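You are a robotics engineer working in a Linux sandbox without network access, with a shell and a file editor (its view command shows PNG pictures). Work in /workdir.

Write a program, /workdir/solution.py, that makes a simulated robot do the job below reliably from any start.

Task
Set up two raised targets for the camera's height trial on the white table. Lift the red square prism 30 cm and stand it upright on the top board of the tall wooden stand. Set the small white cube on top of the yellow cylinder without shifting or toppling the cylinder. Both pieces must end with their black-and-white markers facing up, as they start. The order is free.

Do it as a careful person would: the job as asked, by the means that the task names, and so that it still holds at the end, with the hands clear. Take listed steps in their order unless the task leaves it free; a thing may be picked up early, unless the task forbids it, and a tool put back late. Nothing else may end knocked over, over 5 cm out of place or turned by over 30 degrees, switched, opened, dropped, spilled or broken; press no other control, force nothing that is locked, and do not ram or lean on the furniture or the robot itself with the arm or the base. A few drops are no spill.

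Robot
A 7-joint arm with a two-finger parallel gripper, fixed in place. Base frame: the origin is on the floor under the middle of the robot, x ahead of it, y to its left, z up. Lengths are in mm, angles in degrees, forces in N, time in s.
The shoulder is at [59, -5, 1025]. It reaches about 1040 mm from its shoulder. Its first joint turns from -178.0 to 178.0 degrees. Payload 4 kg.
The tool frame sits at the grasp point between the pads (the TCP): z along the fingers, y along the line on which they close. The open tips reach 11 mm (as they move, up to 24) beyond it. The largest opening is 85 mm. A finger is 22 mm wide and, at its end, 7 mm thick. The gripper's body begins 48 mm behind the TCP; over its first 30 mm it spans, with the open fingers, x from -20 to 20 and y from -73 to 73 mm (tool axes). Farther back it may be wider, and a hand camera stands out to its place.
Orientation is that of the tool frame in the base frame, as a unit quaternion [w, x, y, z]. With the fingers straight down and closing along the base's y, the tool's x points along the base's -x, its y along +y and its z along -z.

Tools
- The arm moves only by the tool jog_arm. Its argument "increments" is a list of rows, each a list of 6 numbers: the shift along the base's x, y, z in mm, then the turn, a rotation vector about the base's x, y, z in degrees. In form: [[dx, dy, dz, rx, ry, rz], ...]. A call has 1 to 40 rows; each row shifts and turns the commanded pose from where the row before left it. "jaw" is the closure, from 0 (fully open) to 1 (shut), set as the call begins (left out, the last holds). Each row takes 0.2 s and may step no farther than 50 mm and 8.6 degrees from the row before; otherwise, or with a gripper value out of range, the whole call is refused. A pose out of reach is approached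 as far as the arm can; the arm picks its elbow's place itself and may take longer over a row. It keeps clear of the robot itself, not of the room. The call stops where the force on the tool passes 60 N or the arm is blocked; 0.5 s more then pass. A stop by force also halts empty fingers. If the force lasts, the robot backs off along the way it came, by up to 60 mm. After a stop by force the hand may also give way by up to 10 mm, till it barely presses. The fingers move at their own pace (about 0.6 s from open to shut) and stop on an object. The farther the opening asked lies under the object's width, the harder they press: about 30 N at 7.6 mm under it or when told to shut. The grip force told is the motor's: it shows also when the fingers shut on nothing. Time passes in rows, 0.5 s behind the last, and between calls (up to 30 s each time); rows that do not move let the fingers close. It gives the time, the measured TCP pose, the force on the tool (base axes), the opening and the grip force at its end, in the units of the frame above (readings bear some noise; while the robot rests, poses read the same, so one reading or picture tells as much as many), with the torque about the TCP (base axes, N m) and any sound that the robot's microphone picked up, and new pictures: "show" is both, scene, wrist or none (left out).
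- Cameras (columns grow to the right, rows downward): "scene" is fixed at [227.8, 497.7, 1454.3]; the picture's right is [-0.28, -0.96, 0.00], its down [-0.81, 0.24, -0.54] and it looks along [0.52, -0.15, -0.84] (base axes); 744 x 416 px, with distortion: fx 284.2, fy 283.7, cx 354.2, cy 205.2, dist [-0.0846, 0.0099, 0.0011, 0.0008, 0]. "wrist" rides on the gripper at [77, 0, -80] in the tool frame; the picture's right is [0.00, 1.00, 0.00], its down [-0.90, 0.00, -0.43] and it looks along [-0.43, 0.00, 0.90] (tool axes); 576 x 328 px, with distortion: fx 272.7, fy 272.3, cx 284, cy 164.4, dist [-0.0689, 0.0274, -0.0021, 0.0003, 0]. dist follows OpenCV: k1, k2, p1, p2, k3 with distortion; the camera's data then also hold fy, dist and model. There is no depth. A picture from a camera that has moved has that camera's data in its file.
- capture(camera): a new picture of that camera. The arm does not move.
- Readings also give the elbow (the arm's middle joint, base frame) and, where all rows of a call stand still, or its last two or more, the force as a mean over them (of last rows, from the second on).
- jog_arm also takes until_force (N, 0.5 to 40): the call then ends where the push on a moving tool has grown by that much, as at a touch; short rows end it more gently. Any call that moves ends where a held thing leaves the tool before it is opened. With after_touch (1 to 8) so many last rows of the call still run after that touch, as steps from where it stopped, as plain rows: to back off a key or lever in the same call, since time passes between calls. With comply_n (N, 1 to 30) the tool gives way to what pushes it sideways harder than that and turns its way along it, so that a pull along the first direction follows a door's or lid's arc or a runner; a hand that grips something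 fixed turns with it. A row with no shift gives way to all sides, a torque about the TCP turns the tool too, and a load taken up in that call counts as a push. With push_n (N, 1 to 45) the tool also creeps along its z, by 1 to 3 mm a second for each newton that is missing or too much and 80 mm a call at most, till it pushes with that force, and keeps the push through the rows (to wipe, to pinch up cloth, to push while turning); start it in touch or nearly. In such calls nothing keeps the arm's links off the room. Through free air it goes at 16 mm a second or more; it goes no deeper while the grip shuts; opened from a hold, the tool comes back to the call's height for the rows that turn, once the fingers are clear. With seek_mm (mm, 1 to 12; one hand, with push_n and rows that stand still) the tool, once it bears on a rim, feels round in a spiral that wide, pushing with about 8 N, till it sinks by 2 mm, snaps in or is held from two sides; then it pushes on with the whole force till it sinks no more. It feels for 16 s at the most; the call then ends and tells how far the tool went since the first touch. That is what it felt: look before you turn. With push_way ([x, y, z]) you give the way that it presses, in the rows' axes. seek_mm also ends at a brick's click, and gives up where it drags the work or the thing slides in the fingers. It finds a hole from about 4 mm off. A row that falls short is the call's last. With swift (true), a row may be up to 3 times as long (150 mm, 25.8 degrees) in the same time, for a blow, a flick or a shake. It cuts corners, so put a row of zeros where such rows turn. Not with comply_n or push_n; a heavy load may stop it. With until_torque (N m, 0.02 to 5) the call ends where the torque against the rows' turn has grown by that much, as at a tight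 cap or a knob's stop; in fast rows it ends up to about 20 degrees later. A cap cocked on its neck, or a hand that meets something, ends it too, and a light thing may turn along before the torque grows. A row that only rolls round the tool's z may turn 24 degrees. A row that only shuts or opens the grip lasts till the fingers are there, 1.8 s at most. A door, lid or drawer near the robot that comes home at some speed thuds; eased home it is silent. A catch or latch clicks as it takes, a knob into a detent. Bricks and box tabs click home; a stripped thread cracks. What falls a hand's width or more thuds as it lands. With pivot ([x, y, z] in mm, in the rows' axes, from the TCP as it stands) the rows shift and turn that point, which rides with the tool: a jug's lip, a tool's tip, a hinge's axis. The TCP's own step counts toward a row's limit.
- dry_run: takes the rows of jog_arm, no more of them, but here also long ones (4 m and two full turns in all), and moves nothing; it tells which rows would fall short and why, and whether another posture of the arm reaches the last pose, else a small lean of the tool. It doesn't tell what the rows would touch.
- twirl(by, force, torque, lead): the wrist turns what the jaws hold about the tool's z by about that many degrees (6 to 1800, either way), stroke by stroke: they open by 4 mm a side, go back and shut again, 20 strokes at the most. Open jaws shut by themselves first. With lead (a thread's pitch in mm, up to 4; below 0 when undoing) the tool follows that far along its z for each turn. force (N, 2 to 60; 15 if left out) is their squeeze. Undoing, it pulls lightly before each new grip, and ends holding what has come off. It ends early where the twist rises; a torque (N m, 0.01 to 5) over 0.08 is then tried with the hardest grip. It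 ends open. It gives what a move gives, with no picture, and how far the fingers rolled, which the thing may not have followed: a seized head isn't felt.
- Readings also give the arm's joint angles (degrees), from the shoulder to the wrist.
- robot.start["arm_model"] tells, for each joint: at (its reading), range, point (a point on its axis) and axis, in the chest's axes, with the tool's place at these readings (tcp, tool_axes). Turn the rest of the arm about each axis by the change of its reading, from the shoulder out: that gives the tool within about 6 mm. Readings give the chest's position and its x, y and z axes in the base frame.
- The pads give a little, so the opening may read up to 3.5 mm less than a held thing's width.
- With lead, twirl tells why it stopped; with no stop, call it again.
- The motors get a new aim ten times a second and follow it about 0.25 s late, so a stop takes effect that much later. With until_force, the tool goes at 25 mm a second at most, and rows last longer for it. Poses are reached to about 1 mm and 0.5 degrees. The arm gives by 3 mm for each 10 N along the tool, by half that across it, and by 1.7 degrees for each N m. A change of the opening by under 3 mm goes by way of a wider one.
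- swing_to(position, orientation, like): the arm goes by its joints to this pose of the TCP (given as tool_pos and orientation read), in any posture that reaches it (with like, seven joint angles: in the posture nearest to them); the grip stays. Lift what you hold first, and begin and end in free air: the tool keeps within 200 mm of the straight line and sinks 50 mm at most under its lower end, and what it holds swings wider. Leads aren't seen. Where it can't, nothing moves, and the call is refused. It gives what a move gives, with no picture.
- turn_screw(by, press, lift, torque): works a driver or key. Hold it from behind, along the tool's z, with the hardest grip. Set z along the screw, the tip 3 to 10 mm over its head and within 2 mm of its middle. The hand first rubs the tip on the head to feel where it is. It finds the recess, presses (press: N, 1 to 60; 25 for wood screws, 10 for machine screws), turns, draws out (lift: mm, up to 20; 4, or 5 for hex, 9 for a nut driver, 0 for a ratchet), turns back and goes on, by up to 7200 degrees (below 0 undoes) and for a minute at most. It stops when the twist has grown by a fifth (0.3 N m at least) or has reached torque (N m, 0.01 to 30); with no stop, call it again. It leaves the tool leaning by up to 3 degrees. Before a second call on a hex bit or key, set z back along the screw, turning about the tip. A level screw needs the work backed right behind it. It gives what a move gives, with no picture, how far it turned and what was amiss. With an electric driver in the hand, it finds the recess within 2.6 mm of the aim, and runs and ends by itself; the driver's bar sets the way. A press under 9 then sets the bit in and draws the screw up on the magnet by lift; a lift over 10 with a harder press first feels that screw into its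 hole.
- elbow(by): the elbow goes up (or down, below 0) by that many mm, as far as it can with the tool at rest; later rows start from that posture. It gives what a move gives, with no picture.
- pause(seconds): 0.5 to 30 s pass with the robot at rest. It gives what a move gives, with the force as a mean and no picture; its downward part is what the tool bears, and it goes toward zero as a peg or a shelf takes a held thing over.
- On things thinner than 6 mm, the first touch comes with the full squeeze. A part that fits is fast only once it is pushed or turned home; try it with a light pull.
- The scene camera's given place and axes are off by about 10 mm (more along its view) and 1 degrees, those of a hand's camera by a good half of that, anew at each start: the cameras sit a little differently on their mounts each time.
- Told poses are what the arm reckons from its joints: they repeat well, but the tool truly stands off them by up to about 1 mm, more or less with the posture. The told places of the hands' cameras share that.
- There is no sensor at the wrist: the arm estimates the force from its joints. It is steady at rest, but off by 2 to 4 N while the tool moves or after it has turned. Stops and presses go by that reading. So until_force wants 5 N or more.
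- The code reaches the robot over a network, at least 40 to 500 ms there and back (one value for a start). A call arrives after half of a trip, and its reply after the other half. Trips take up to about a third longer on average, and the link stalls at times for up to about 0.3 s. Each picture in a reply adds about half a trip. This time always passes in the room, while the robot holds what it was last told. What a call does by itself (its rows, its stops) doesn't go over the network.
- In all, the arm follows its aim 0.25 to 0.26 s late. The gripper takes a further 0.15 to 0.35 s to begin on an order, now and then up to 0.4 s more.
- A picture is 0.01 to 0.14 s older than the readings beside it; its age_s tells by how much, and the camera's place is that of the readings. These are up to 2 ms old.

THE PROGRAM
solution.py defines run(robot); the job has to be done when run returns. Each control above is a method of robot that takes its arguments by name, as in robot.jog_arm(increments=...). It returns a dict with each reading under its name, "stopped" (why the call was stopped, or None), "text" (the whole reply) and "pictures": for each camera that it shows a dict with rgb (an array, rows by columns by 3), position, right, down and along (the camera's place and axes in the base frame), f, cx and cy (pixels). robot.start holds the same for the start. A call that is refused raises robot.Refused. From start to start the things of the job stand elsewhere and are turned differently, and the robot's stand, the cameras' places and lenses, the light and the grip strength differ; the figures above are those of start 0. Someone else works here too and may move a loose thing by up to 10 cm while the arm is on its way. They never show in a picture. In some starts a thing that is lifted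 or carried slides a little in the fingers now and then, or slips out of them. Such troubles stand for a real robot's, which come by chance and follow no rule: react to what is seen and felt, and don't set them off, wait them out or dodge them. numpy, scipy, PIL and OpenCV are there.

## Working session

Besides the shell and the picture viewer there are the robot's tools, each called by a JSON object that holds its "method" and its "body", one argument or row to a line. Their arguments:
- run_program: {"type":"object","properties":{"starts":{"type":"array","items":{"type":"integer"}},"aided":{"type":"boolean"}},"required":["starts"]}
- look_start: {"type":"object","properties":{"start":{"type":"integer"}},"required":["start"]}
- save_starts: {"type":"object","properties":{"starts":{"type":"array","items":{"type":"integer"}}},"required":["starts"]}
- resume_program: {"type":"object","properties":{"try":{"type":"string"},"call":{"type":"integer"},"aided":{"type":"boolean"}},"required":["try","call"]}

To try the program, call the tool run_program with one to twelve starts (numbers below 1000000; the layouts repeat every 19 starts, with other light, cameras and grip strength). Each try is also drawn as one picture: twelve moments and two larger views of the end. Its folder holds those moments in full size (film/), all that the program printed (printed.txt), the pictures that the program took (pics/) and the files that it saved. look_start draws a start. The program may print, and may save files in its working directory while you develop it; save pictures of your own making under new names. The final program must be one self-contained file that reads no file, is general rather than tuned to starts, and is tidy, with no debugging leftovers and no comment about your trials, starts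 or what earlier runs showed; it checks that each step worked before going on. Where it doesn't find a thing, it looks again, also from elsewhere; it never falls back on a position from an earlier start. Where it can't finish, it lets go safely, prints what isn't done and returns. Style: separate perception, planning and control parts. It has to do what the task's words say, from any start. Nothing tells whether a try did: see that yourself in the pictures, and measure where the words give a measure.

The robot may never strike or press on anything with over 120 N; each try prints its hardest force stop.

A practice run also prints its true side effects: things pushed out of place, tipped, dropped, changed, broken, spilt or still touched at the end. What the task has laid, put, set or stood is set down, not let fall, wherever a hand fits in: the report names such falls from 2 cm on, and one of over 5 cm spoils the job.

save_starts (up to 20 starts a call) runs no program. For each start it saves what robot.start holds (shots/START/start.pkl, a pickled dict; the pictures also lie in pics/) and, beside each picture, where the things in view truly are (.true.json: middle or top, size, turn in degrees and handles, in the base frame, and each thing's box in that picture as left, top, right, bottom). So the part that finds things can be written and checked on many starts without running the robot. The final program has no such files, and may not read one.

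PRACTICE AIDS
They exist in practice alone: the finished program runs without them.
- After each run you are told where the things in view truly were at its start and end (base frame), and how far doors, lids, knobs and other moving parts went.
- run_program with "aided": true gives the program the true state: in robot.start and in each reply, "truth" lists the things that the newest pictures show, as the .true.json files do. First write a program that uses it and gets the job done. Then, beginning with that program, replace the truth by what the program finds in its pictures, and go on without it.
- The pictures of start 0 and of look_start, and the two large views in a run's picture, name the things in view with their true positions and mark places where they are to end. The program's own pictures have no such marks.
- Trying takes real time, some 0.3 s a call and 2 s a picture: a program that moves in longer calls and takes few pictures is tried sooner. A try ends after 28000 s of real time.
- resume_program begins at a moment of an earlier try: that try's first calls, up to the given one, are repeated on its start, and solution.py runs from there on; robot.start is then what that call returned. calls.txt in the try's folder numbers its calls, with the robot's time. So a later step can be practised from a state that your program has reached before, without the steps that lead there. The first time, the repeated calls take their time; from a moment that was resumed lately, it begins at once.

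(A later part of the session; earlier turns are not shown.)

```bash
        corners = apply(grip, np.column_stack([SQUARE * piece.marker_side / 2, np.full(4, piece.height / 2)]))
        sight = self.camera.pose[:3, 3] - corners.mean(0)
        return grip[:3, 2] @ sight > 0.4 * np.linalg.norm(sight) and self.camera.shows(corners, margin).all()

    # ---- what to do with a piece

    def tasks(self, piece, pose):
        """The target first; else a free spot with the marker a quarter turn further up, or just better placed."""
        level = marker_level(pose)
        final = [self.final_task(piece)] if level == 0 else []
        return final + [self.table_task(piece, to, pose) for to in (level - 1, level) if to >= 0]

    def final_task(self, piece):
        middle = self.world.target(piece) + UP * piece.height / 2
        goals = spread_poses(middle[None], [turn("z", yaw) for yaw in range(0, 360, 10)])
        return Task(goals, np.zeros(len(goals)), True)

    def table_task(self, piece, level, origin):
        """Roomy spots between places where things have stood, with the piece handy for the next grasp."""
        known = np.array(self.world.table_points)
        spots = grid_around(np.append(known.mean(0), self.world.table + 40), 480, 40)
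        spots = spots[Delaunay(known, qhull_options="QJ").find_simplex(spots[:, :2]) >= 0]
        spots = np.vstack([spots, [*origin[:2, 3], self.world.table + 40]])
        room = np.minimum(self.world.room_at(spots, piece), self.world.room_at(spots + UP * 240, piece))
        costs = (np.maximum(190 - room, 0) / 35 + np.abs(self.arm.radius(spots) - 510) / 60
                 + np.linalg.norm(spots - origin[:3, 3], axis=1) / 300)
        goals, goal_costs = [], []
        for index in np.argsort(costs)[:8]:
            for yaw, roll in itertools.product(range(-180, 180, 15), range(0, 360, 90) if level == 1 else [0]):
                rotation = turn("z", self.arm.azimuth(spots[index]) + yaw) @ turn("y", 90 * level) @ turn("z", roll)
                goal = frame(rotation, spots[index])
                goal[2, 3] = self.world.table + reach_down(piece, goal)
                goals.append(goal)
                goal_costs.append(costs[index] + (max(abs(yaw) - 60, 0) / 15 if level == 1 else 0))
        return Task(np.array(goals), np.array(goal_costs), False)

    def grasps(self, piece, pose):
        """Tool poses with the pads flat on two faces that are clear and in reach, and their costs."""
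        tools, costs = [], []
        standing = marker_level(pose) == 0
        for axis, sign in itertools.product(range(3), (1, -1)):
            closing = sign * pose[:3, axis]
            if abs(closing[2]) > 0.45 or piece.half[axis] > OPEN_GAP / 2:
                continue
            top, other = sorted({0, 1, 2} - {axis}, key=lambda k: -abs(pose[2, k]))
            up = pose[:3, top] * np.sign(pose[2, top])
            ahead = np.cross(up, closing)
            backs = (14, 8, 0, -8) if piece.half[other] < 50 else (50, 25, 0, -25, -50)
            pitches = (*range(10, 66, 5), 0) if standing else range(-50, 66, 8)
            for pitch, depth, back in itertools.product(pitches, (17, 22, 27), backs):
                rotation = np.column_stack([ahead, closing, -up]) @ turn("y", pitch)
                tool = frame(rotation, pose[:3, 3] + (piece.half[top] - depth) * up - back * ahead)
                cost = (27 - depth) / 14 + (abs(back - 4) / 30 if standing else abs(back) / 80)
                if standing:
                    cost += abs(pitch - 42) / 30 + 2.0 * (not self.marker_in_view(piece, np.linalg.inv(tool) @ pose, 20))
                tools.append(tool)
                costs.append(cost)
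        if not tools:
            return np.empty((0, 4, 4)), np.empty(0)
        tools = np.array(tools)
        costs = np.array(costs) + self.arm.strain(tools)
        tools, costs = tools[np.isfinite(costs)], costs[np.isfinite(costs)]
        hand = hand_spheres(OPEN_GAP)
        fit = (distance_to((pose, piece.half, False), apply(tools, hand[:, :3])) - hand[:, 3]).min(1)
        room = self.clearance(tools, ignore=piece)
        costs += (np.maximum(22 - room, 0) / 10) ** 2 + np.maximum(9 - fit, 0) / 5
        good = (room > 3) & (fit > 4)
        return tools[good], costs[good]

    def approach(self, piece, pose, grasp):
        """A pose from which the hand sees the piece and can go straight to the grasp, or None."""
        back = -direction(tool_angles(grasp)[0])
        offsets = [UP * 75 + back * 35, UP * 85, UP * 45 + back * 65, -grasp[:3, 2] * 80, UP * 55, -grasp[:3, 2] * 55]
        for offset in offsets if marker_level(pose) == 0 else offsets[3::2] + offsets[:3]:
            ready = shifted(grasp, offset)
            seen = marker_level(pose) != 0 or self.marker_in_view(piece, np.linalg.inv(ready) @ pose, 20)
            if seen and self.clearance(ready[None])[0] > 8 and self.is_clear([ready, grasp], margin=8):
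                return ready
        return None

    def pick(self, start, piece):
        """The cheapest way to pick a piece up so that it can also be set down: (pick, task), or None."""
        pose = self.world.poses[piece]
        grasps, costs = self.grasps(piece, pose)
        for task in self.tasks(piece, pose):
            loads = [Load(piece, np.linalg.inv(grasp) @ pose) for grasp in grasps]
            totals = costs + [np.min(self.goal_costs(load, task)) for load in loads]
            tried = []
            for index in cheapest(totals, 400):
                grasp, load = grasps[index], loads[index]
                if len(tried) > 30 or sum(angle_between(grasp, other) < 8 for other in tried) >= 2:
                    continue
                tried.append(grasp)
                ready = self.approach(piece, pose, grasp)
                route = ready is not None and self.route(start, ready)
                lifted = route and self.lift(grasp, load)
                if lifted and self.place(lifted[-1], load, task, route + lifted):
                    return Pick(route, grasp, load), task
        return None

    def lift(self, grasp, load):
        """A route from the grasp up to where the piece hangs free, or None."""
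        back = -direction(tool_angles(grasp)[0])
        for offset in (0.0, 20.0, -20.0):
            route = [grasp, shifted(grasp, UP * CARRY_HEIGHTS[0] + back * offset)]
            if self.is_clear(route, load, margin=8):
                return route
        return None

    def goal_costs(self, load, task):
        tools = task.goals @ np.linalg.inv(load.grip)
        costs = task.costs + self.arm.strain(tools) + self.arm.strain(shifted(tools, UP * HOVER))
        return costs + np.where((np.abs(tools[:, 2, 1]) < 0.3) & (tools[:, 2, 2] < 0.35), 0, np.inf)

    def place(self, start, load, task, before=()):
        """The cheapest goal of a task and a route to the pose that the hand looks at it from, or None."""
        tools = task.goals @ np.linalg.inv(load.grip)
        costs = self.goal_costs(load, task) + [angle_between(start, tool) / 200 for tool in tools]
        near = cheapest(costs, 80)
        if not near:
            return None
        room = np.minimum(self.clearance(tools[near], ignore=load.piece) + 5,
                          self.clearance(shifted(tools[near], UP * HOVER), load))
        costs = costs[near] + np.where(room > 8, (np.maximum(24 - room, 0) / 10) ** 2, np.inf)
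        options = []
        for rank in cheapest(costs, 14):
            goal, tool = task.goals[near[rank]], tools[near[rank]]
            hover = shifted(tool, UP * HOVER)
            lookout = self.lookout(hover, load) if task.final else hover
            route = lookout is not None and self.retreat(tool, load.piece, goal) and self.carry(start, lookout, load)
            if route:
                height = (route[min(1, len(route) - 1)] @ load.grip)[2, 3] - self.world.table
                options.append((costs[rank] + height / 150, Place(route, goal), [hover, tool]))
            if len(options) == 4:
                break
        for _, place, finish in sorted(options, key=lambda option: option[0]):
            if self.confirm(without_repeats([*before, *place.route, *finish])):
                return place
        return None

    def lookout(self, hover, load):
        """A pose short of the target from which the camera sees it past the held piece, or None."""
        heading, pitch, _ = tool_angles(hover)
        eye = (hover @ self.camera_in_tool)[:3, 3] - self.world.target(load.piece)
        ideal = eye[2] * np.tan(np.radians(np.clip(pitch - 8, 10, 50))) + eye @ direction(heading)
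        ideal = max(ideal, 180.0 if load.piece is PRISM else 105.0)
        for extra, aside in ((0, 0), (0, 25), (0, -25), (-25, 0), (0, 50), (0, -50)):
            lookout = shifted(hover, -(ideal + extra) * direction(heading + aside))
            if self.clearance(lookout[None], load)[0] > 18 and self.is_clear([lookout, hover], load):
                return lookout
        return None

    def carry(self, start, end, load):
        """The lowest clear route for a held piece, so that a slip does the least harm, or None."""
        def at_height(tool, height):
            piece = tool @ load.grip
            hanging = max(reach_down(load.piece, piece), turning * np.linalg.norm(load.piece.half))
            return shifted(tool, UP * (self.world.table + height + hanging - piece[2, 3]))

        turning = abs(tool_angles(start)[1] - tool_angles(end)[1]) > 15
        for height in CARRY_HEIGHTS:
            first, last = at_height(start, height), at_height(end, height)
            first = start if first[2, 3] < start[2, 3] + 5 else first
            last = end if abs(last[2, 3] - end[2, 3]) < 15 else last
            routes = [[start, first, last, end]]
            routes += [[start, first, self.bent(first, last, by), last, end] for by in (-70, 70, -140)]
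            for route in map(without_repeats, routes):
                if self.is_clear(route, load):
                    return route
        return self.route(start, end, load)

    def bent(self, start, end, outward):
        """The middle of a leg, moved away from the robot."""
        poses = self.trace(start, end)
        middle = poses[(len(poses) - 1) // 2]
        return shifted(middle, outward * direction(self.arm.azimuth(middle[:3, 3])))

    def retreat(self, tool, piece, pose):
        """A route for the opened hand away from a piece at this pose, or None."""
        before = self.world.poses.get(piece)
        self.world.poses[piece] = pose
        ready = self.approach(piece, pose, tool)
        self.world.poses.pop(piece)
        if before is not None:
            self.world.poses[piece] = before
        return None if ready is None else [tool, ready]


def marker_level(pose):
    """0 for a marker that faces up, 1 sideways, 2 down."""
    return int(round(tilt(pose) / 90))


def cheapest(costs, count):
    return [index for index in np.argsort(costs)[:count] if np.isfinite(costs[index])]


def without_repeats(route):
    kept = [route[0]]
    for pose in route[1:]:
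        if distance(pose, kept[-1]) > 0.05 or angle_between(pose, kept[-1]) > 0.05:
            kept.append(pose)
    return kept


E
cat > f_control.py <<'E'
# ======================================================================================
# Control
# ======================================================================================

FREE_STEP, CARRY_STEP, SLOW_STEP, TOUCH_STEP = 36.0, 24.0, 10.0, 1.0
STILL = [0.0] * 6


class Dropped(Setback):
    """The held piece has left the fingers."""


def read_pose(reply):
    w, x, y, z = reply["orientation"]
    return frame(Rotation.from_quat([x, y, z, w]).as_matrix(), np.array(reply["tool_pos"], float))


def rows_along(poses):
    """The jog rows that lead through a list of poses."""
    return [[*map(float, b[:3, 3] - a[:3, 3]),
             *map(float, Rotation.from_matrix(b[:3, :3] @ a[:3, :3].T).as_rotvec(degrees=True))]
            for a, b in zip(poses, poses[1:])]


class Arm:
    """Runs routes and works the gripper; a stop or a lost load raises a Setback."""

    def __init__(self, robot):
        self.robot = robot
        self.reply = robot.start
        self.load = None
        self.trace = None

    @property
    def pose(self):
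        return read_pose(self.reply)

    @property
    def gap(self):
        return self.reply["finger_gap"]

    def jog(self, rows, **options):
        """Run rows; returns why they stopped, or None."""
        for first in range(0, len(rows), 40):
            self.reply = self.robot.jog_arm(increments=rows[first:first + 40], **options)
            self.check_load()
            if self.reply["stopped"]:
                return self.reply["stopped"]
        return None

    def check_load(self):
        if self.load and (self.gap < 0.6 * self.load.piece.width or "left the tool" in (self.reply["stopped"] or "")):
            raise Dropped(f"the {self.load.piece.name} left the fingers")

    def follow(self, route, step=None, **options):
        """Go from the present pose through the corners of a route that begins there."""
        step = step or (CARRY_STEP if self.load else FREE_STEP)
        corners, rows = [self.pose, *route[1:]], []
        for start, end in zip(corners, corners[1:]):
            rows += ([STILL] if rows else []) + rows_along([start, *self.trace(start, end, step)])
        stop = self.jog(rows, **options)
        if stop:
            raise Setback(f"the arm stopped: {stop}")
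        if distance(self.pose, corners[-1]) > 8 or angle_between(self.pose, corners[-1]) > 4:
            raise Setback("the arm fell short of its aim")

    def can_follow(self, route):
        """Ask the robot whether it reaches every pose of a route."""
        corners = [self.pose, *route[1:]]
        for step in (60.0, 120.0, 240.0):
            poses = [corners[0]] + [p for a, b in zip(corners, corners[1:]) for p in self.trace(a, b, step)]
            if len(poses) <= 41:
                break
        keep = np.unique(np.linspace(0, len(poses) - 1, 41).round().astype(int))
        try:
            reply = self.robot.dry_run(increments=rows_along([poses[k] for k in keep]) or [STILL])
        except self.robot.Refused:
            return False
        return "fall short" not in reply["text"]

    def unwind(self, height):
        """Rise to a height, then turn the hand till its camera is on the side away from the robot."""
        rise, spin = max(height - self.pose[2, 3], 0.0), -self.reply["joint angles"][6]
        up, around = int(rise / FREE_STEP) + 1, int(abs(spin) / 8) + 1
        stop = self.jog([[0, 0, rise / up, 0, 0, 0]] * up + [STILL] + [[0, 0, 0, 0, 0, spin / around]] * around, jaw=0.0)
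        if stop:
            raise Setback(f"the arm stopped: {stop}")

    def picture(self, camera="wrist"):
        self.reply = {**self.reply, **self.robot.capture(camera=camera)}
        self.check_load()
        return View(self.reply["pictures"][camera])

    def grip(self, load):
        self.jog([STILL], jaw=1.0)
        if not load.piece.width - 14 < self.gap < load.piece.width + 5:
            self.release()
            raise Setback(f"the fingers did not close on the {load.piece.name}")
        self.load = load

    def release(self):
        self.load = None
        self.jog([STILL], jaw=0.0)
        if self.gap < OPEN_GAP - 5:
            self.jog([STILL] * 3, jaw=0.0)

    def lower_to_touch(self, depth):
        """Sink slowly by up to that depth; returns whether the load met something."""
        return self.jog([[0, 0, -TOUCH_STEP, 0, 0, 0]] * int(depth / TOUCH_STEP + 1), until_force=6.0) is not None


E
cat > g_job.py <<'E'
# ======================================================================================
# The job
# ======================================================================================

MAX_ROUNDS = 24
SWEEP = (-80.0, 92.0)


class Job:
    def __init__(self, robot):
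        self.arm = Arm(robot)
        self.world = World()
        self.plan = Planner(self.world, robot.start, self.arm.can_follow)
        self.arm.trace = self.plan.trace
        self.views = []
        self.last_seen = {}
        self.done = set()

    def run(self):
        """Returns the pieces that are not in place."""
        todo = [PRISM, CUBE]
        for _ in range(MAX_ROUNDS):
            try:
                if self.world.stand is None:
                    self.survey()
                if not todo:
                    self.done = {piece for piece in (CUBE, PRISM) if self.locate(piece) and self.world.in_place(piece)}
                    todo = [piece for piece in (PRISM, CUBE) if piece not in self.done]
                    if not todo:
                        break
                if self.advance(todo[0]):
                    self.done.add(todo.pop(0))
            except Setback as setback:
                print(f"Setback: {setback}.")
                self.recover(setback)
                if isinstance(setback, NoWay):
                    todo = todo[1:] + todo[:1]
        self.park()
        return [piece for piece in (PRISM, CUBE) if piece not in self.done]

    # ---- looking

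    def look(self):
        view = self.arm.picture()
        sightings = self.world.observe(view, held=self.arm.load and self.arm.load.piece)
        self.last_seen.update({piece: pose[:3, 3] for piece, pose in self.world.poses.items()})
        self.views = self.views[-11:] + [view]
        return sightings

    def look_at(self, point, **wishes):
        """Returns the sightings, or None if the hand can't get a view of the point."""
        route = self.plan.view_route(self.arm.pose, point, **wishes)
        if not route:
            return None
        self.arm.follow(route)
        return self.look()

    def sweep(self, low, high):
        """Look over a range of azimuths from above; returns the views and the pieces seen."""
        count = int(np.ceil((high - low) / 24)) + 1
        azimuths = np.linspace(low, high, max(count, 4))
        if self.plan.arm.azimuth(self.arm.pose[:3, 3]) > (low + high) / 2:
            azimuths = azimuths[::-1]
        views, seen = [], set()
        for tool in self.plan.survey_poses(azimuths):
            route = self.plan.clearance(tool[None])[0] > 25 and self.plan.route(self.arm.pose, tool)
            if route and self.arm.can_follow(route):
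                self.arm.follow(route)
                seen.update(self.look())
                views.append(self.views[-1])
        return views, seen

    def table_range(self):
        """The azimuths under which the scene camera or the hand has seen the things."""
        points = list(self.last_seen.values())
        if self.world.stand is not None:
            points.append(self.world.stand[:3, 3])
        else:
            scene = self.arm.picture("scene")
            tops = [(s.as_level(np.eye(4))[0], piece) for piece, s in sight_markers(scene).items()]
            points += [top for top, _ in tops]
            stand = fit_stand([scene], np.median([top[2] - piece.height for top, piece in tops])) if tops else None
            points += [] if stand is None else [stand[:3, 3]]
        if not points:
            return SWEEP
        azimuths = self.plan.arm.azimuth(np.array(points))
        return np.clip([azimuths.min() - 8, azimuths.max() + 12], *SWEEP)

    def survey(self):
        """Find the stand and the pieces, and calibrate the hand camera on the way."""
        low, high = self.table_range()
        if not self.views:
            self.arm.unwind(self.plan.arm.shoulder[2] + 175)
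        views, _ = self.sweep(low, high)
        if not (self.world.find_stand(views) and all(piece in self.world.poses for piece in (PRISM, CUBE, CYLINDER))):
            views += self.sweep(*SWEEP)[0]
            if not self.world.find_stand(views):
                raise Setback("the stand was not found")

    def locate(self, piece):
        """Get a fresh pose of a piece, from further views and a sweep if need be; returns whether it has one."""
        views = []
        if piece in self.last_seen:
            if self.inspect(piece, self.last_seen[piece], views):
                return True
            if self.find_fallen(piece, views, self.last_seen[piece], 200):
                return True
        self.world.moved(piece)
        for azimuths in (self.table_range(), SWEEP):
            more, seen = self.sweep(*azimuths)
            if piece in seen and self.inspect(piece, self.last_seen[piece], []):
                return True
            if self.find_fallen(piece, more, self.last_seen.get(piece, self.world.stand[:3, 3]), 120 if piece in seen else 600):
                return True
        return False

    def inspect(self, piece, point, views):
        """Look at a place from up to three sides; returns whether the piece stands there, marker up."""
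        for twist, pitch in ((0, 42), (50, 45), (-50, 45)):
            sightings = self.look_at(point, twist=twist, pitch=pitch, span=350.0 if twist else 330.0)
            if sightings is None:
                continue
            views.append(self.views[-1])
            if piece in sightings:
                point = self.world.poses[piece][:3, 3]
                if tilt(self.world.poses[piece]) < (1 if twist == 0 else 25) and sightings[piece].pixels > 17:
                    return True
        return False

    def find_fallen(self, piece, views, near, radius):
        """Find a fallen piece in these views, then fix its pose with views aimed at it."""
        if piece is CYLINDER or not views:
            return False
        if piece in self.world.poses and marker_level(self.world.poses[piece]) == 1:
            near = self.world.poses[piece][:3, 3]
        if not self.world.find_fallen(piece, views, near, radius):
            return False
        point = self.last_seen[piece] = self.world.poses[piece][:3, 3]
        closer = []
        for twist, pitch in ((-45, 30), (0, 20), (45, 30)):
            if self.look_at(point, twist=twist, pitch=pitch, span=290.0) is not None:
                closer.append(self.views[-1])
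        return self.world.find_fallen(piece, views[-3:] + closer, point, 30)

    # ---- moving one piece

    def advance(self, piece):
        """Move a piece to its target, or else a step nearer to that; returns whether it is in place."""
        if piece is CUBE and CYLINDER not in self.world.poses and not self.locate(CYLINDER):
            raise NoWay("the yellow cylinder was not found")
        if not self.locate(piece):
            raise NoWay(f"the {piece.name} was not found")
        if self.world.in_place(piece):
            return True
        task = self.pick(piece)
        self.place(task)
        if piece not in self.look():
            return False
        return self.world.in_place(piece)

    def pick(self, piece):
        """Grasp a piece and lift it; returns the task that the grasp was chosen for."""
        for _ in range(4):
            planned = self.world.poses[piece]
            choice = self.plan.pick(self.arm.pose, piece)
            if not choice:
                raise NoWay(f"no clear grasp on the {piece.name}")
            pick, task = choice
            self.arm.follow(pick.route)
            pose = self.check_piece(piece, planned)
            grasp = pose @ np.linalg.inv(pick.load.grip)
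            unchanged = distance(pose, planned) < 8 and angle_between(pose, planned) < 6
            if unchanged and self.plan.clearance(grasp[None], ignore=piece)[0] > 2:
                break
        else:
            raise Setback(f"the {piece.name} keeps changing place")
        ready = self.arm.pose
        try:
            self.arm.follow([ready, grasp], SLOW_STEP, until_force=14.0)
            if self.plan.marker_in_view(piece, pick.load.grip, 14):
                now = self.check_piece(piece, pose)
                if distance(now, pose) > 7 or angle_between(now, pose) > 6:
                    raise Setback(f"the {piece.name} is not between the fingers")
            self.arm.grip(pick.load)
        except Setback:
            self.arm.follow([self.arm.pose, ready], SLOW_STEP)
            raise
        self.world.open_tracks.pop(piece, None)
        self.arm.follow(self.plan.lift(grasp, pick.load) or [grasp, shifted(grasp, UP * CARRY_HEIGHTS[0])], SLOW_STEP)
        return task

    def check_piece(self, piece, pose):
        """The pose of a piece as seen from here, where it was last known at this pose."""
        sightings = self.look()
        if marker_level(pose) == 0:
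            if piece not in sightings:
                raise Setback(f"the {piece.name} is no longer where it was")
            return self.world.poses[piece]
        self.world.poses[piece] = pose
        fit = prism_fit if piece is PRISM else cube_fit
        if piece not in sightings and fit(self.views[-1], pose[None], 8.0)[0] < 0.15:
            raise Setback(f"the {piece.name} is no longer where it was")
        return pose

    def check_grip(self):
        """Look, and measure anew how the piece sits in the hand if its marker shows."""
        load, sightings = self.arm.load, self.look()
        if load.piece in sightings:
            load.grip = sightings[load.piece].in_grip(self.world.mount, self.arm.pose, load.grip)
        elif self.plan.marker_in_view(load.piece, load.grip, 14):
            load.measured = False
        return sightings

    def place(self, task):
        """Carry the held piece to a goal of the task and set it down."""
        load = self.arm.load
        for _ in range(5):
            place = self.plan.place(self.arm.pose, load, task)
            if not place:
                raise Setback(f"no clear way to set the {load.piece.name} down")
            self.arm.follow(place.route)
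            if not task.final:
                return self.set_down(place.goal)
            aimed = self.world.target(load.piece)
            if not self.find_target(load.piece):
                raise Setback(f"the place for the {load.piece.name} is not where it was")
            drift = self.world.target(load.piece) - aimed
            if np.linalg.norm(drift) < 20:
                return self.set_down(shifted(place.goal, drift))
            task = self.plan.final_task(load.piece)
        raise Setback(f"the place for the {load.piece.name} keeps moving")

    def find_target(self, piece):
        """Look for the held piece's target past the piece, from further back if need be."""
        heading, start = tool_angles(self.arm.pose)[0], self.arm.pose
        for offset in (None, UP * 70 - 70 * direction(heading), UP * 70 + 110 * direction(heading + 120),
                       UP * 70 + 110 * direction(heading - 120)):
            if offset is not None:
                route = [self.arm.pose, shifted(start, offset)]
                if not (self.plan.is_clear(route, self.arm.load) and self.arm.can_follow(route)):
                    continue
                self.arm.follow(route)
            sightings = self.check_grip()
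            if piece is PRISM and self.world.find_stand(self.views[-1:], self.world.target(piece)):
                return True
            if piece is CUBE and CYLINDER in sightings and tilt(self.world.poses[CYLINDER]) < 1:
                return True
        return False

    def set_down(self, goal):
        """Hover, correct for any slide in the fingers, sink till the piece bears, let go and back off."""
        load = self.arm.load

        def tool_at(height):
            return shifted(goal @ np.linalg.inv(load.grip), UP * height)

        self.arm.follow([self.arm.pose, tool_at(HOVER)], 18.0)
        for _ in range(3):
            self.check_grip()
            seen = self.plan.marker_in_view(load.piece, load.grip, 4)
            slack = 7.0 if seen else 16.0
            self.arm.follow([self.arm.pose, tool_at(HOVER - 10), tool_at(slack)], 8.0)
            touched = self.arm.lower_to_touch(slack + (8 if seen else 14))
            self.check_grip()
            now = self.arm.pose @ load.grip
            if touched and now[2, 3] - goal[2, 3] < (4 if seen else 14) and angle_between(now, goal) < 8:
                break
            self.arm.follow([self.arm.pose, shifted(self.arm.pose, UP * (goal[2, 3] + HOVER - now[2, 3]))], SLOW_STEP)
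        else:
            raise Setback(f"the {load.piece.name} did not come to rest where it should")
        self.arm.release()
        self.world.moved(load.piece, frame(goal[:3, :3], np.append(now[:2, 3], goal[2, 3])))
        self.last_seen[load.piece] = goal[:3, 3]
        tool = self.arm.pose
        self.arm.follow(self.plan.retreat(tool, load.piece, goal) or [tool, shifted(tool, -70 * tool[:3, 2])], 14.0)

    # ---- getting out of trouble

    def recover(self, setback):
        """Get the hand empty and open, with anything held set down on the table."""
        try:
            if self.arm.load and not isinstance(setback, Dropped):
                self.put_aside()
        except Setback as another:
            print(f"Setback: {another}.")
            setback = another
        if self.arm.load:
            piece, pose = self.arm.load.piece, self.arm.pose @ self.arm.load.grip
            self.arm.release()
            self.world.moved(piece)
            self.last_seen[piece] = np.append(pose[:2, 3], self.world.table + piece.width / 2)

    def put_aside(self):
        load = self.arm.load
        pose = self.arm.pose @ load.grip
        self.place(self.plan.table_task(load.piece, marker_level(pose), pose))

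    def park(self):
        """Draw the hand back from the pieces."""
        azimuth = self.plan.arm.azimuth(self.arm.pose[:3, 3])
        tool = tool_pose(self.plan.arm.point_at(azimuth, 340, self.plan.arm.shoulder[2] + 230), azimuth, 24.0)
        route = self.plan.clearance(tool[None])[0] > 50 and self.plan.route(self.arm.pose, tool)
        if route and self.arm.can_follow(route):
            self.arm.follow(route)


def run(robot):
    missing = Job(robot).run()
    for piece in missing:
        print(f"Not done: the {piece.name} is not in its place.")
    if not missing:
        print("Done: both pieces stand in their places, markers up.")
E
python3 - <<'E'
s=open('a_head.py').read()
s=s.replace('''def frame(''','''class NoWay(Setback):
    """A piece can't be dealt with as things stand; the other one goes first."""


def frame(''',1)
open('a_head.py','w').write(s)
E
cat > z_dev.py <<'E'


# ---------------- development wrapper
import pickle, time, traceback
_run = run
class _Spy:
    def __init__(self, robot):
        self._r = robot; self.start = robot.start; self.Refused = robot.Refused; self.log = [('start', {}, robot.start)]; self.last = {}
        self.n = 0
    def __getattr__(self, name):
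        def call(**k):
            r = getattr(self._r, name)(**k); self.n += 1
            self.log.append((name, k, r))
            if name == 'dry_run':
                if 'fall short' in r['text']: print(self.n, '  dry:', r['text'][:200])
                return r
            import sys
            f = sys._getframe(1); names = []
            while f:
                if isinstance(f.f_locals.get('self'), Job): names.append(f.f_code.co_name)
                f = f.f_back
            if 'tool_pos' in r and name != 'capture':
                print(self.n, r['clock'], '/'.join(names[:2][::-1]), r['tool_pos'], np.round(tool_angles(read_pose(r))), np.round(r['joint angles']), r['finger_gap'], r['wrist_force'], r['stopped'] or '', r.get('sound', ''))
            for t in r.get('truth', []):
                c = np.array(t.get('centre', t.get('top'))); key = t['name']
                if key in self.last and (np.linalg.norm(c - self.last[key]) > 1.8): print('      TRUTH', key, c, t.get('yaw'), t.get('tilt'))
                if key not in self.last or np.linalg.norm(c - self.last[key]) > 1.8: self.last[key] = c
            return r
        return call
def run(robot):
    np.set_printoptions(suppress=True, precision=1, linewidth=200)
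    spy = _Spy(robot)
    _look = Job.look
    def look(self):
        s = _look(self); w = self.world
        print(spy.n, '   look', {p.name[0]: (w.poses[p][:3, 3].round(1).tolist(), round(float(tilt(w.poses[p]))), round(float(x.pixels))) for p, x in s.items() if p in w.poses}, 'tab', w.table and round(w.table, 1), w.mount[:3, 3], None if w.stand is None else w.stand[:2, 3])
        return s
    Job.look = look
    try:
        if 'DEV' in globals(): DEV(spy)
        else: _run(spy)
    except Exception: traceback.print_exc(file=__import__('sys').stdout); print('CRASH')
    finally:
        Job.look = _look
        print('cpu', round(time.process_time())); pickle.dump(spy.log, open('log.pkl', 'wb'))
E
cat > ../build.sh <<'E'
#!/bin/bash
cd /workdir; cat src/[a-g]_*.py > core.py
if [ "$1" = final ]; then cp core.py solution.py; else cat core.py src/z_dev.py $1 > solution.py; fi
python3 -m py_compile solution.py && wc -l core.py
E
chmod +x ../build.sh; ../build.sh
cd /workdir; cat > t6.py <<'E'
import pickle,json,time,sys
from core import *
np.set_printoptions(suppress=True,precision=0,linewidth=200)
NM={'red square prism':PRISM,'white marker cube':CUBE,'yellow cylinder':CYLINDER}
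def setup(i):
    s=pickle.load(open(f'shots/{i}/start.pkl','rb')); T={t['name']:t for t in json.load(open(f'shots/{i}/pics/000_scene.true.json'))['things']}
    W=World(); W.table=800.
    for n,p in NM.items(): W.poses[p]=upright(np.array(T[n]['centre']),T[n]['yaw'])
    t=T['top of the tall wooden stand']; W.stand=upright(np.array(t['top']),t['yaw'])
    g=sight_markers(View(s['pictures']['scene'])).get(GREEN)
    if g: W.poses[GREEN]=upright(g.as_level(np.eye(4),940)[0]-UP*70,0)
    W.table_points=[p[:2,3] for p in W.poses.values()]+list(apply(W.stand,np.column_stack([SQUARE*80,np.zeros(4)]))[:,:2])
    P=Planner(W,s,lambda r:True); return s,W,P
if __name__=='__main__':
  for i in map(int,sys.argv[1:]) if sys.argv[1:] else range(19):
    s,W,P=setup(i); cur=P.survey_poses([50])[0]
    for piece in (PRISM,CUBE):
        t0=time.time(); r=P.view_route(cur,W.poses[piece][:3,3]); 
        if not r: print(i,piece.name,'NO VIEW'); continue
        cur=r[-1]; c=P.pick(cur,piece)
        if not c: print(i,piece.name,'NO PICK'); continue
        pk,task=c; lf=P.lift(pk.grasp,pk.load); pl=P.place(lf[-1],pk.load,task); tool=pl.goal@np.linalg.inv(pk.load.grip)
        h,p,_=tool_angles(pk.grasp); h2=tool_angles(tool)[0]
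        print(i,piece.name[0],'final' if task.final else 'STAGE',f'tw {wrap(h-P.arm.azimuth(pk.grasp[:3,3])):.0f} pitch {p:.0f} off',pk.grasp[:3,3]-W.poses[piece][:3,3],f'room {P.clearance(pk.grasp[None],ignore=piece)[0]:.0f} vis {P.marker_in_view(piece,pk.load.grip,20)} tw2 {wrap(h2-P.arm.azimuth(tool[:3,3])):.0f}',len(r),len(pk.route),np.array([x[2,3] for x in pl.route]),f'{time.time()-t0:.1f}s')
        W.poses[piece]=pl.goal; cur=P.retreat(tool,piece,pl.goal)[-1]
    for piece in (CUBE,PRISM):
        r=P.view_route(cur,W.poses[piece][:3,3]); 
        if not r: print('   NO FINAL VIEW',piece.name)
        else: cur=r[-1]
E
python3 t6.py
```

```text
1531 core.py
0 r final tw 67 pitch 40 off [ 4. -7. 53.] room 68 vis True tw2 19 2 2 [ 973.  973. 1263.] 1.1s
0 w final tw -37 pitch 40 off [-7. -4.  3.] room 24 vis True tw2 -27 3 2 [ 873.  873.  873. 1055.] 0.6s
1 r STAGE tw -48 pitch 30 off [ 8.  1. 63.] room 5 vis False tw2 -44 2 2 [ 983. 1033. 1033.  973.] 2.8s
1 w final tw 44 pitch 40 off [ 4. -7.  3.] room 24 vis True tw2 35 2 2 [ 873. 1058. 1055.] 1.8s
2 r final tw 112 pitch 40 off [ 8.  1. 53.] room 86 vis True tw2 58 2 2 [ 973.  973.  973. 1263.] 1.4s
2 w final tw 92 pitch 40 off [8. 0. 3.] room 24 vis True tw2 34 3 2 [ 873.  983.  983.  983. 1055.] 2.5s
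3 r final tw -86 pitch 40 off [-5.  6. 53.] room 95 vis True tw2 -33 2 2 [ 973.  973. 1263.] 0.8s
3 w final tw 48 pitch 35 off [ 5. -6.  3.] room 24 vis True tw2 30 2 2 [ 873.  873. 1055.] 1.1s
4 r final tw 33 pitch 40 off [ 2. -8. 53.] room 110 vis True tw2 11 2 2 [ 973.  973. 1263.] 1.4s
4 w final tw 27 pitch 35 off [ 1. -8.  3.] room 17 vis True tw2 -6 3 2 [ 873.  983.  983.  983. 1055.] 19.3s
5 r final tw 33 pitch 40 off [-2. -8. 53.] room 32 vis True tw2 47 2 2 [ 973.  973.  973. 1263.] 1.5s
5 w final tw 83 pitch 40 off [ 8. -2.  3.] room 24 vis True tw2 33 3 2 [ 873.  873.  873. 1055.] 1.9s
6 r final tw 87 pitch 40 off [ 1. -8. 53.] room 42 vis True tw2 38 2 2 [ 973.  973. 1263.] 1.0s
6 w final tw -67 pitch 40 off [-8.  2.  3.] room 24 vis True tw2 -25 3 2 [ 873.  873. 1055.] 0.7s
7 r final tw 85 pitch 40 off [ 4. -7. 53.] room 124 vis True tw2 43 2 2 [ 973.  973. 1263.] 1.0s
7 w final tw 107 pitch 40 off [ 8. -0.  3.] room 24 vis True tw2 34 3 2 [ 873.  873.  873. 1055.] 1.4s
8 r final tw -37 pitch 40 off [-8.  0. 53.] room 92 vis True tw2 -14 2 2 [ 973.  973. 1263.] 0.9s
8 w final tw -8 pitch 30 off [-2. -8.  3.] room 25 vis True tw2 21 2 2 [ 873.  923.  923.  923. 1055.] 1.4s
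9 r final tw -73 pitch 40 off [-4.  7. 53.] room 63 vis True tw2 -52 2 2 [ 973.  973. 1263.] 1.5s
9 w final tw -83 pitch 40 off [-7.  3.  3.] room 24 vis True tw2 -42 2 2 [ 873.  873. 1055.] 0.9s
10 r final tw 45 pitch 40 off [ 2. -8. 53.] room 88 vis True tw2 26 2 2 [ 973.  973. 1263.] 0.9s
10 w final tw 118 pitch 30 off [14.  3.  3.] room 25 vis True tw2 4 3 2 [ 873.  923.  923. 1055.] 1.6s
11 r final tw 86 pitch 40 off [ 2. -8. 53.] room 108 vis True tw2 47 2 2 [ 973.  973. 1263.] 0.8s
11 w final tw 95 pitch 40 off [ 8. -0.  3.] room 24 vis True tw2 36 3 2 [ 873.  923.  923.  923. 1055.] 1.4s
12 r final tw -69 pitch 40 off [-8.  1. 53.] room 27 vis True tw2 -38 2 2 [ 973.  973. 1263.] 0.9s
12 w final tw 83 pitch 40 off [ 7. -3.  3.] room 24 vis True tw2 26 2 2 [ 873.  873.  873. 1055.] 1.0s
13 r final tw 39 pitch 40 off [ 2. -8. 53.] room 124 vis True tw2 33 2 2 [ 973.  973. 1263.] 0.9s
13 w final tw 76 pitch 40 off [ 8. -2.  3.] room 24 vis True tw2 20 3 2 [ 873.  873. 1055.] 1.5s
14 r final tw -52 pitch 30 off [-3.  7. 53.] room 125 vis True tw2 -12 2 2 [ 973.  973. 1263.] 1.1s
14 w final tw -96 pitch 40 off [-0.  8.  3.] room 24 vis True tw2 -63 3 2 [ 873.  873.  873. 1055.] 1.0s
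15 r final tw 33 pitch 35 off [-1. -8. 53.] room 67 vis True tw2 30 2 2 [ 973.  973. 1263.] 0.7s
15 w final tw 47 pitch 35 off [ 5. -6.  3.] room 24 vis True tw2 8 3 2 [ 873.  873. 1055.] 1.6s
16 r final tw -97 pitch 40 off [-5.  6. 53.] room 77 vis True tw2 -56 2 2 [ 973.  973. 1263.] 1.0s
16 w final tw 53 pitch 35 off [ 6. -5.  3.] room 24 vis True tw2 27 2 2 [ 873.  923.  923.  923. 1055.] 2.2s
17 r final tw 70 pitch 40 off [ 6. -5. 53.] room 124 vis True tw2 28 2 2 [ 973.  973. 1263.] 1.1s
17 w final tw 103 pitch 40 off [8. 2. 3.] room 24 vis True tw2 29 3 2 [ 873.  873.  873. 1055.] 1.7s
18 r final tw 93 pitch 40 off [ 8. -2. 53.] room 62 vis True tw2 27 2 2 [ 973.  973.  973. 1263.] 1.3s
18 w final tw -47 pitch 35 off [-8. -3.  3.] room 24 vis True tw2 -41 3 2 [ 873.  873. 1055.] 1.1s
```

{"method": "run_program", "body": {
  "starts": [0,1,2,4],
  "aided": true
}}

```text
start 0: the program ran to its end; ended at 431 s after 349 calls; force stops 0; side effects: red prism broken; picture: runs/004_start0/film.png
truly, at the start (base frame, mm): red square prism middle [337.0, 433.0, 880.0], turned 34.0 degrees; top of the tall wooden stand top [641.0, 349.0, 1100.0], turned -45.0 degrees; white marker cube middle [364.0, 694.0, 830.0], turned 30.0 degrees; yellow cylinder middle [477.0, 639.0, 896.0], turned 40.0 degrees; upper clamp knob middle [802.0, -111.0, 1109.0], turned to 0.0 degrees (shut 0.0, open 180.0)
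truly, at the end (base frame, mm): red square prism middle [639.0, 348.0, 1180.0], turned 100.0 degrees; top of the tall wooden stand top [641.0, 349.0, 1100.0], turned -45.0 degrees; white marker cube middle [477.0, 640.0, 1022.0], turned 30.0 degrees; yellow cylinder middle [477.0, 639.0, 896.0], turned 40.0 degrees
truly, parts that move: upper clamp knob turns from 0 (shut) to 180 (open) degrees: 0 at the start, 0 to 0 on the way, 0 at the end
.  0.] [101.  62.  44.  76.  -4.  21. -53.] 58.4 [-1.5, -1.4, 1.3]  
      TRUTH white marker cube [366. 694. 830.] 30.0 0
330 405.5 advance/pick [357.3, 689.8, 874.0] [30. 45. -0.] [100.  59.  44.  74.  -3.  26. -51.] 58.4 [-0.3, -1.2, -1.0]  
      TRUTH white marker cube [366. 694. 869.] 30.0 0
332 410.3 advance/place [364.2, 575.2, 1058.0] [30. 45. -0.] [ 99.  29.  36.  88.  22.  34. -56.] 58.0 [-0.9, -0.2, -0.7]  
      TRUTH white marker cube [ 373.  580. 1053.] 30.0 1
333    look {'w': ([363.7, 693.5, 831.9], 0, 110), 'y': ([476.2, 639.4, 897.8], 0, 53)} tab 801.8 [-3.4 -5.9  2.5] [639.7 349.1]
334 412.9 place/set_down [468.6, 634.7, 1056.3] [30. 45.  0.] [ 80.  40.  26.  66.  13.  39. -42.] 57.6 [-1.2, 0.2, -1.9]  
      TRUTH white marker cube [ 477.  639. 1044.] 30.0 0
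335    look {'w': ([363.7, 693.5, 831.9], 0, 101)} tab 801.8 [-3.4 -5.9  2.5] [639.7 349.1]
336 414.8 place/set_down [467.7, 634.5, 1041.6] [30. 45.  0.] [ 80.  40.  26.  68.  13.  37. -44.] 57.6 [-0.2, 0.8, 0.9]  
      TRUTH white marker cube [ 477.  639. 1029.] 30.0 0
337 418.8 place/set_down [467.8, 634.9, 1033.5] [30. 45.  0.] [ 80.  41.  26.  69.  13.  36. -44.] 57.6 [-1.3, -1.7, -0.9] stopped in row 16: the force on the tool changed by as much as was asked; the commanded pose now lies on the row's line, as far along as the tool got 
      TRUTH white marker cube [ 476.  640. 1021.] 30.0 0
338    look {'w': ([363.7, 693.5, 831.9], 0, 101)} tab 801.8 [-3.4 -5.9  2.5] [639.7 349.1]
339 420.5 place/set_down [468.1, 634.3, 1032.1] [30. 45. -0.] [ 81.  41.  26.  68.  13.  36. -44.] 85.2 [-0.3, -1.1, -1.6]  
340 422.3 place/set_down [437.2, 617.6, 1107.0] [30. 45. -0.] [ 84.  35.  26.  66.  14.  46. -43.] 85.2 [0.2, -2.1, -2.6]  
341    look {'w': ([476.3, 639.4, 1023.8], 0, 52)} tab 801.8 [-3.4 -5.9  2.5] [639.7 349.1]
343 424.3 inspect/look_at [409.5, 537.0, 1220.6] [57. 42. -0.] [52. 17. -7. 69.  3. 52. -2.] 85.2 [-1.1, -0.4, -3.2]  
344    look {'g': ([230.2, 759.7, 871.8], 0, 23), 'w': ([476.6, 640.1, 1023.8], 0, 29)} tab 801.8 [-3.4 -5.8  2.5] [639.7 349.1]
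346 427.8 inspect/look_at [534.5, 285.8, 1379.8] [31. 42.  0.] [32. 12.  2. 45. -1. 82.  0.] 85.2 [-1.3, 0.1, -4.0]  
347    look {'w': ([476.5, 639.4, 1023.8], 0, 19), 'r': ([638.6, 348.6, 1181.8], 0, 35)} tab 801.8 [-3.4 -5.8  2.5] [639.7 349.1]
349 430.9 run/park [350.1, 174.8, 1255.1] [31. 24.  0.] [ 31. -12.   0.  83.   0.  84.   0.] 85.2 [0.0, -0.2, -3.8]  
Done: both pieces stand in their places, markers up.
cpu 86

start 1: the program ran to its end; ended at 125 s after 81 calls; force stops 0; side effects: none; picture: runs/004_start1/film.png
truly, at the start (base frame, mm): red square prism middle [481.0, 624.0, 880.0], turned -172.0 degrees; top of the tall wooden stand top [537.0, 453.0, 1100.0], turned -45.0 degrees; white marker cube middle [210.0, 729.0, 830.0], turned -58.0 degrees; yellow cylinder middle [388.0, 702.0, 896.0], turned 7.0 degrees; upper clamp knob middle [731.0, -40.0, 1109.0], turned to 0.0 degrees (shut 0.0, open 180.0)
truly, at the end (base frame, mm): red square prism middle [537.0, 452.0, 1180.0], turned -160.0 degrees; white marker cube middle [388.0, 702.0, 1022.0], turned -100.0 degrees; yellow cylinder middle [388.0, 702.0, 896.0], turned 7.0 degrees
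truly, parts that move: upper clamp knob turns from 0 (shut) to 180 (open) degrees: 0 at the start, 0 to 0 on the way, 0 at the end
white marker cube [208. 729. 830.] -58.0 0
62 99.4 advance/pick [212.6, 722.0, 873.0] [122.  40.   0.] [ 38.  82. -90.  66.  69.  55.  22.] 57.2 [-0.7, 2.0, -1.4]  
      TRUTH white marker cube [208. 730. 869.] -58.0 0
64 105.4 advance/place [368.5, 589.9, 1054.6] [80. 40. -0.] [ 16.  56. -89.  83.  71.  56. -24.] 57.2 [-1.2, 0.5, -3.1]  
      TRUTH white marker cube [ 370.  599. 1051.] -99.0 0
65    look {'w': ([210.7, 728.5, 830.6], 0, 103), 'y': ([388.9, 701.6, 896.8], 0, 58)} tab 800.8 [-7.2 -1.6 -2.8] [537.3 452.5]
66 107.7 place/set_down [387.6, 693.9, 1054.9] [80. 40. -0.] [ 33.  61. -83.  59.  71.  61. -15.] 57.2 [0.4, 0.0, -1.9]  
      TRUTH white marker cube [ 389.  703. 1051.] -100.0 0
67    look {'w': ([210.7, 728.5, 830.6], 0, 103)} tab 800.8 [-7.2 -1.6 -2.8] [537.3 452.5]
68 109.7 place/set_down [386.8, 692.4, 1033.4] [80. 40. -0.] [ 32.  62. -83.  62.  73.  58. -17.] 57.2 [0.3, 0.4, -0.7]  
      TRUTH white marker cube [ 389.  702. 1030.] -100.0 0
69 112.6 place/set_down [386.6, 692.5, 1025.6] [80. 40.  0.] [ 32.  62. -82.  63.  73.  57. -18.] 57.2 [-0.9, -0.9, 0.7] stopped in row 12: the force on the tool changed by as much as was asked; the commanded pose now lies on the row's line, as far along as the tool got 
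      TRUTH white marker cube [ 389.  702. 1022.] -100.0 0
70    look {'w': ([210.7, 728.5, 830.6], 0, 103)} tab 800.8 [-7.2 -1.6 -2.8] [537.3 452.5]
71 114.1 place/set_down [386.5, 692.5, 1026.0] [80. 40.  0.] [ 32.  62. -82.  63.  73.  57. -18.] 84.8 [0.0, -0.6, 0.5]  
72 116.1 place/set_down [380.3, 658.7, 1100.8] [80. 40.  0.] [ 29.  56. -87.  62.  68.  64. -15.] 84.8 [-0.5, 0.5, -0.4]  
73    look {'w': ([388.8, 701.7, 1022.7], 0, 52), 'g': ([127.1, 862.8, 870.7], 0, 28)} tab 800.7 [-7.2 -1.6 -2.7] [537.3 452.5]
75 118.0 inspect/look_at [338.0, 590.8, 1220.1] [65. 42. -0.] [ 27.  39. -87.  66.  64.  71. -34.] 84.8 [-0.9, 0.6, -0.8]  
76    look {'g': ([127.2, 862.9, 870.8], 0, 21), 'w': ([388.5, 701.1, 1022.8], 0, 28)} tab 800.8 [-7.2 -1.6 -2.8] [537.3 452.5]
78 121.1 inspect/look_at [449.6, 368.8, 1377.0] [44. 42.  0.] [  2.  26. -96.  48.  55.  92. -24.] 84.8 [-0.9, 3.3, 0.6]  
79    look {'g': ([129.8, 865.2, 869.1], 0, 16), 'w': ([390.4, 702.3, 1021.1], 0, 18), 'r': ([538.4, 451.5, 1179.1], 0, 34)} tab 799.1 [-7.5 -1.5 -1.2] [537.3 452.5]
81 124.5 run/park [306.9, 234.9, 1254.9] [43. 24. -0.] [ -36.   28. -131.   82.   41.   99.  -39.] 84.8 [0.5, -0.1, 0.1]  
Done: both pieces stand in their places, markers up.
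cpu 19

start 2: the program ran to its end; ended at 744 s after 529 calls; force stops 0; side effects: red prism broken; picture: runs/004_start2/film.png
truly, at the start (base frame, mm): red square prism middle [156.0, 379.0, 880.0], turned -173.0 degrees; top of the tall wooden stand top [540.0, 309.0, 1100.0], turned -45.0 degrees; white marker cube middle [40.0, 597.0, 830.0], turned 3.0 degrees; yellow cylinder middle [331.0, 615.0, 896.0], turned -130.0 degrees; upper clamp knob middle [696.0, -146.0, 1109.0], turned to 0.0 degrees (shut 0.0, open 180.0); tall wooden stand middle [540.0, 309.0, 950.0], turned -45.0 degrees
truly, at the end (base frame, mm): red square prism middle [543.0, 316.0, 1180.0], turned 89.0 degrees; top of the tall wooden stand top [544.0, 312.0, 1100.0], turned -43.0 degrees; white marker cube middle [40.0, 597.0, 830.0], turned 3.0 degrees; yellow cylinder middle [331.0, 615.0, 896.0], turned -130.0 degrees; tall wooden stand middle [544.0, 312.0, 950.0], turned -43.0 degrees
truly, parts that move: upper clamp knob turns from 0 (shut) to 180 (open) degrees: 0 at the start, 0 to 0 on the way, 0 at the end
2, 13, 14, 15, 16, 17, 19, 20, 21 (row 12: joint 1 at its end (1 is at the shoulder); short by 30.0 mm and 0.0 degrees; another posture of the arm reaches the last pose)
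511   dry: would fall short: row 12, 13 (row 12: joint 1 at its end (1 is at the shoulder); short by 30.0 mm and 0.0 degrees; another posture of the arm reaches the last pose)
513 723.3 advance/pick [555.5, 263.3, 1263.1] [94. 50.  8.] [159. -48.  97.  41.   7.  96.  49.] 85.3 [-2.1, 2.2, -1.1]  
514    look {'r': ([549.3, 332.7, 1173.1], 10, 58), 'y': ([329.5, 617.3, 896.2], 0, 19)} tab 800.2 [  6.1   0.2 -10.8] [542.4 311.5]
516 728.3 advance/pick [533.3, 259.4, 1276.5] [86. 48. -6.] [141. -36.  91.  64.   5.  74.  52.] 85.3 [-2.6, -0.3, -0.3]  
517    look {'r': ([535.3, 340.4, 1170.1], 14, 55), 'w': ([37.4, 598.0, 830.2], 0, 16), 'y': ([329.6, 617.1, 896.2], 0, 22), 'g': ([127.4, 721.0, 870.2], 0, 15)} tab 800.2 [  6.1   0.2 -10.7] [542.4 311.5]
518   dry: would fall short: row 16, 23, 24 (row 16: joint 1 at its end (1 is at the shoulder); short by 13.0 mm and 0.0 degrees; another posture of the arm reaches the last pose)
519   dry: would fall short: row 16 (row 16: joint 1 at its end (1 is at the shoulder); short by 13.0 mm and 0.0 degrees; another posture of the arm reaches the last pose)
520   dry: would fall short: row 16, 17, 18, 19, 20, 21, 22, 23, 24 (row 16: joint 1 at its end (1 is at the shoulder); short by 13.0 mm and 0.0 degrees; another posture of the arm reaches the last pose)
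521   dry: would fall short: row 16 (row 16: joint 1 at its end (1 is at the shoulder); short by 13.0 mm and 0.0 degrees; another posture of the arm reaches the last pose)
523 735.4 advance/pick [550.7, 258.6, 1268.0] [92. 53.  7.] [153. -46.  95.  48.   4.  89.  50.] 85.3 [-1.3, 0.7, 0.5]  
524    look {'r': ([547.9, 338.1, 1170.3], 11, 54), 'y': ([329.5, 617.4, 896.2], 0, 18)} tab 800.2 [  6.1   0.2 -10.8] [542.4 311.5]
526 740.2 advance/pick [536.4, 256.0, 1266.7] [86. 50. -5.] [140. -38.  90.  67.   5.  72.  53.] 85.3 [-2.8, 1.5, 1.1]  
527    look {'w': ([38.0, 597.9, 830.2], 0, 15), 'r': ([540.9, 342.8, 1168.2], 13, 56), 'y': ([329.9, 617.1, 896.2], 0, 22), 'g': ([127.9, 721.0, 870.2], 0, 15)} tab 800.2 [  6.1   0.2 -10.8] [542.4 311.5]
Setback: the red prism keeps changing place.
529 744.0 run/park [359.0, 161.1, 1254.8] [28. 24.  0.] [ 76. -15.  30.  84.  14.  87. -14.] 85.3 [-0.5, 0.7, 2.0]  
Not done: the red prism is not in its place.
Not done: the white cube is not in its place.
cpu 274

start 4: the program ran to its end; ended at 596 s after 451 calls; force stops 0; side effects: red prism broken; picture: runs/004_start4/film.png
truly, at the start (base frame, mm): red square prism middle [225.0, 532.0, 880.0], turned 15.0 degrees; top of the tall wooden stand top [673.0, 348.0, 1100.0], turned -45.0 degrees; white marker cube middle [377.0, 771.0, 830.0], turned -176.0 degrees; yellow cylinder middle [487.0, 634.0, 896.0], turned -45.0 degrees
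truly, at the end (base frame, mm): red square prism middle [673.0, 346.0, 1180.0], turned -50.0 degrees; top of the tall wooden stand top [673.0, 348.0, 1100.0], turned -45.0 degrees; white marker cube middle [377.0, 771.0, 830.0], turned -176.0 degrees; yellow cylinder middle [487.0, 634.0, 896.0], turned -45.0 degrees
, 309.2, 1270.0] [ 37.  56. -13.] [37.  8. 10. 82. -2. 32. 17.] 84.8 [0.9, 1.6, -0.2]  
425    look {'r': ([684.3, 355.2, 1175.6], 6, 57)} tab 803.1 [6.1 2.9 7. ] [672.2 347.3]
427 567.8 advance/pick [649.2, 322.0, 1302.8] [41. 51.  2.] [ 25.  19.   6.  57. -24.  57.  25.] 84.8 [-0.1, 1.3, -1.0]  
428    look {'y': ([488.3, 634.5, 899.1], 0, 28), 'r': ([693.0, 345.1, 1178.2], 14, 59)} tab 803.1 [6.1 2.9 7. ] [672.2 347.3]
430 571.5 advance/pick [617.7, 308.4, 1273.5] [ 37.  55. -10.] [35.  9.  9. 79. -7. 37. 19.] 84.8 [2.2, 0.4, -1.2]  
431    look {'r': ([685.0, 355.9, 1174.5], 7, 58)} tab 803.1 [6.1 2.9 7. ] [672.2 347.3]
Setback: the red prism keeps changing place.
433 574.2 inspect/look_at [578.2, 295.8, 1370.5] [30. 42.  0.] [36. 18. 12. 39. -6. 82.  2.] 84.8 [1.2, 1.8, -0.6]  
434    look {'w': ([378.9, 772.7, 833.1], 0, 15), 'y': ([488.6, 635.2, 899.1], 0, 25), 'r': ([689.6, 364.3, 1167.7], 12, 37)} tab 803.1 [6.1 2.9 7. ] [672.2 347.3]
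436 577.1 inspect/look_at [601.5, 212.6, 1349.2] [60. 55. -0.] [ -6.  16.  -8.  56. -44.  77.  57.] 84.8 [1.0, -0.2, -0.4]  
437    look {'g': ([265.4, 758.6, 873.1], 0, 14), 'w': ([379.1, 772.3, 833.1], 0, 12), 'y': ([488.8, 635.0, 899.1], 0, 20), 'r': ([687.5, 359.2, 1169.6], 6, 32)} tab 803.1 [6.  2.9 7. ] [672.2 347.3]
439 581.2 advance/pick [647.8, 331.1, 1296.2] [38. 51. -2.] [ 32.  18.  10.  60. -16.  53.  19.] 84.8 [1.9, 1.2, -1.0]  
440    look {'y': ([489.2, 634.1, 899.1], 0, 32), 'r': ([677.7, 365.1, 1178.1], 14, 63)} tab 803.1 [6.  2.8 6.9] [672.2 347.3]
442 584.8 advance/pick [625.8, 296.7, 1272.9] [42. 56.  9.] [ 12.  13.  -3.  75. -38.  47.  37.] 84.8 [-0.8, 0.6, -1.6]  
443    look {'y': ([488.5, 634.3, 899.1], 0, 25), 'r': ([684.8, 354.7, 1174.9], 6, 56)} tab 803.1 [6.  2.8 7. ] [672.2 347.3]
445 588.6 advance/pick [646.6, 326.5, 1301.4] [39. 51. -2.] [ 30.  18.   9.  59. -17.  55.  20.] 84.8 [1.0, 0.8, -2.3]  
446    look {'y': ([488.1, 634.8, 899.1], 0, 31), 'r': ([697.0, 348.3, 1177.6], 16, 60)} tab 803.1 [6.  2.8 7. ] [672.2 347.3]
448 592.2 advance/pick [617.2, 307.2, 1268.3] [ 38.  59. -10.] [ 33.   8.   8.  85. -12.  29.  24.] 84.8 [0.0, 0.1, -0.6]  
449    look {'r': ([684.8, 355.5, 1174.8], 6, 56)} tab 803.1 [6.  2.8 7. ] [672.2 347.3]
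Setback: the red prism keeps changing place.
451 595.7 run/park [358.3, 163.8, 1254.9] [29. 24. -0.] [ 40. -12.   8.  83.   4.  84.  -4.] 84.8 [1.2, 2.7, 1.4]  
Not done: the red prism is not in its place.
Not done: the white cube is not in its place.
cpu 260
```

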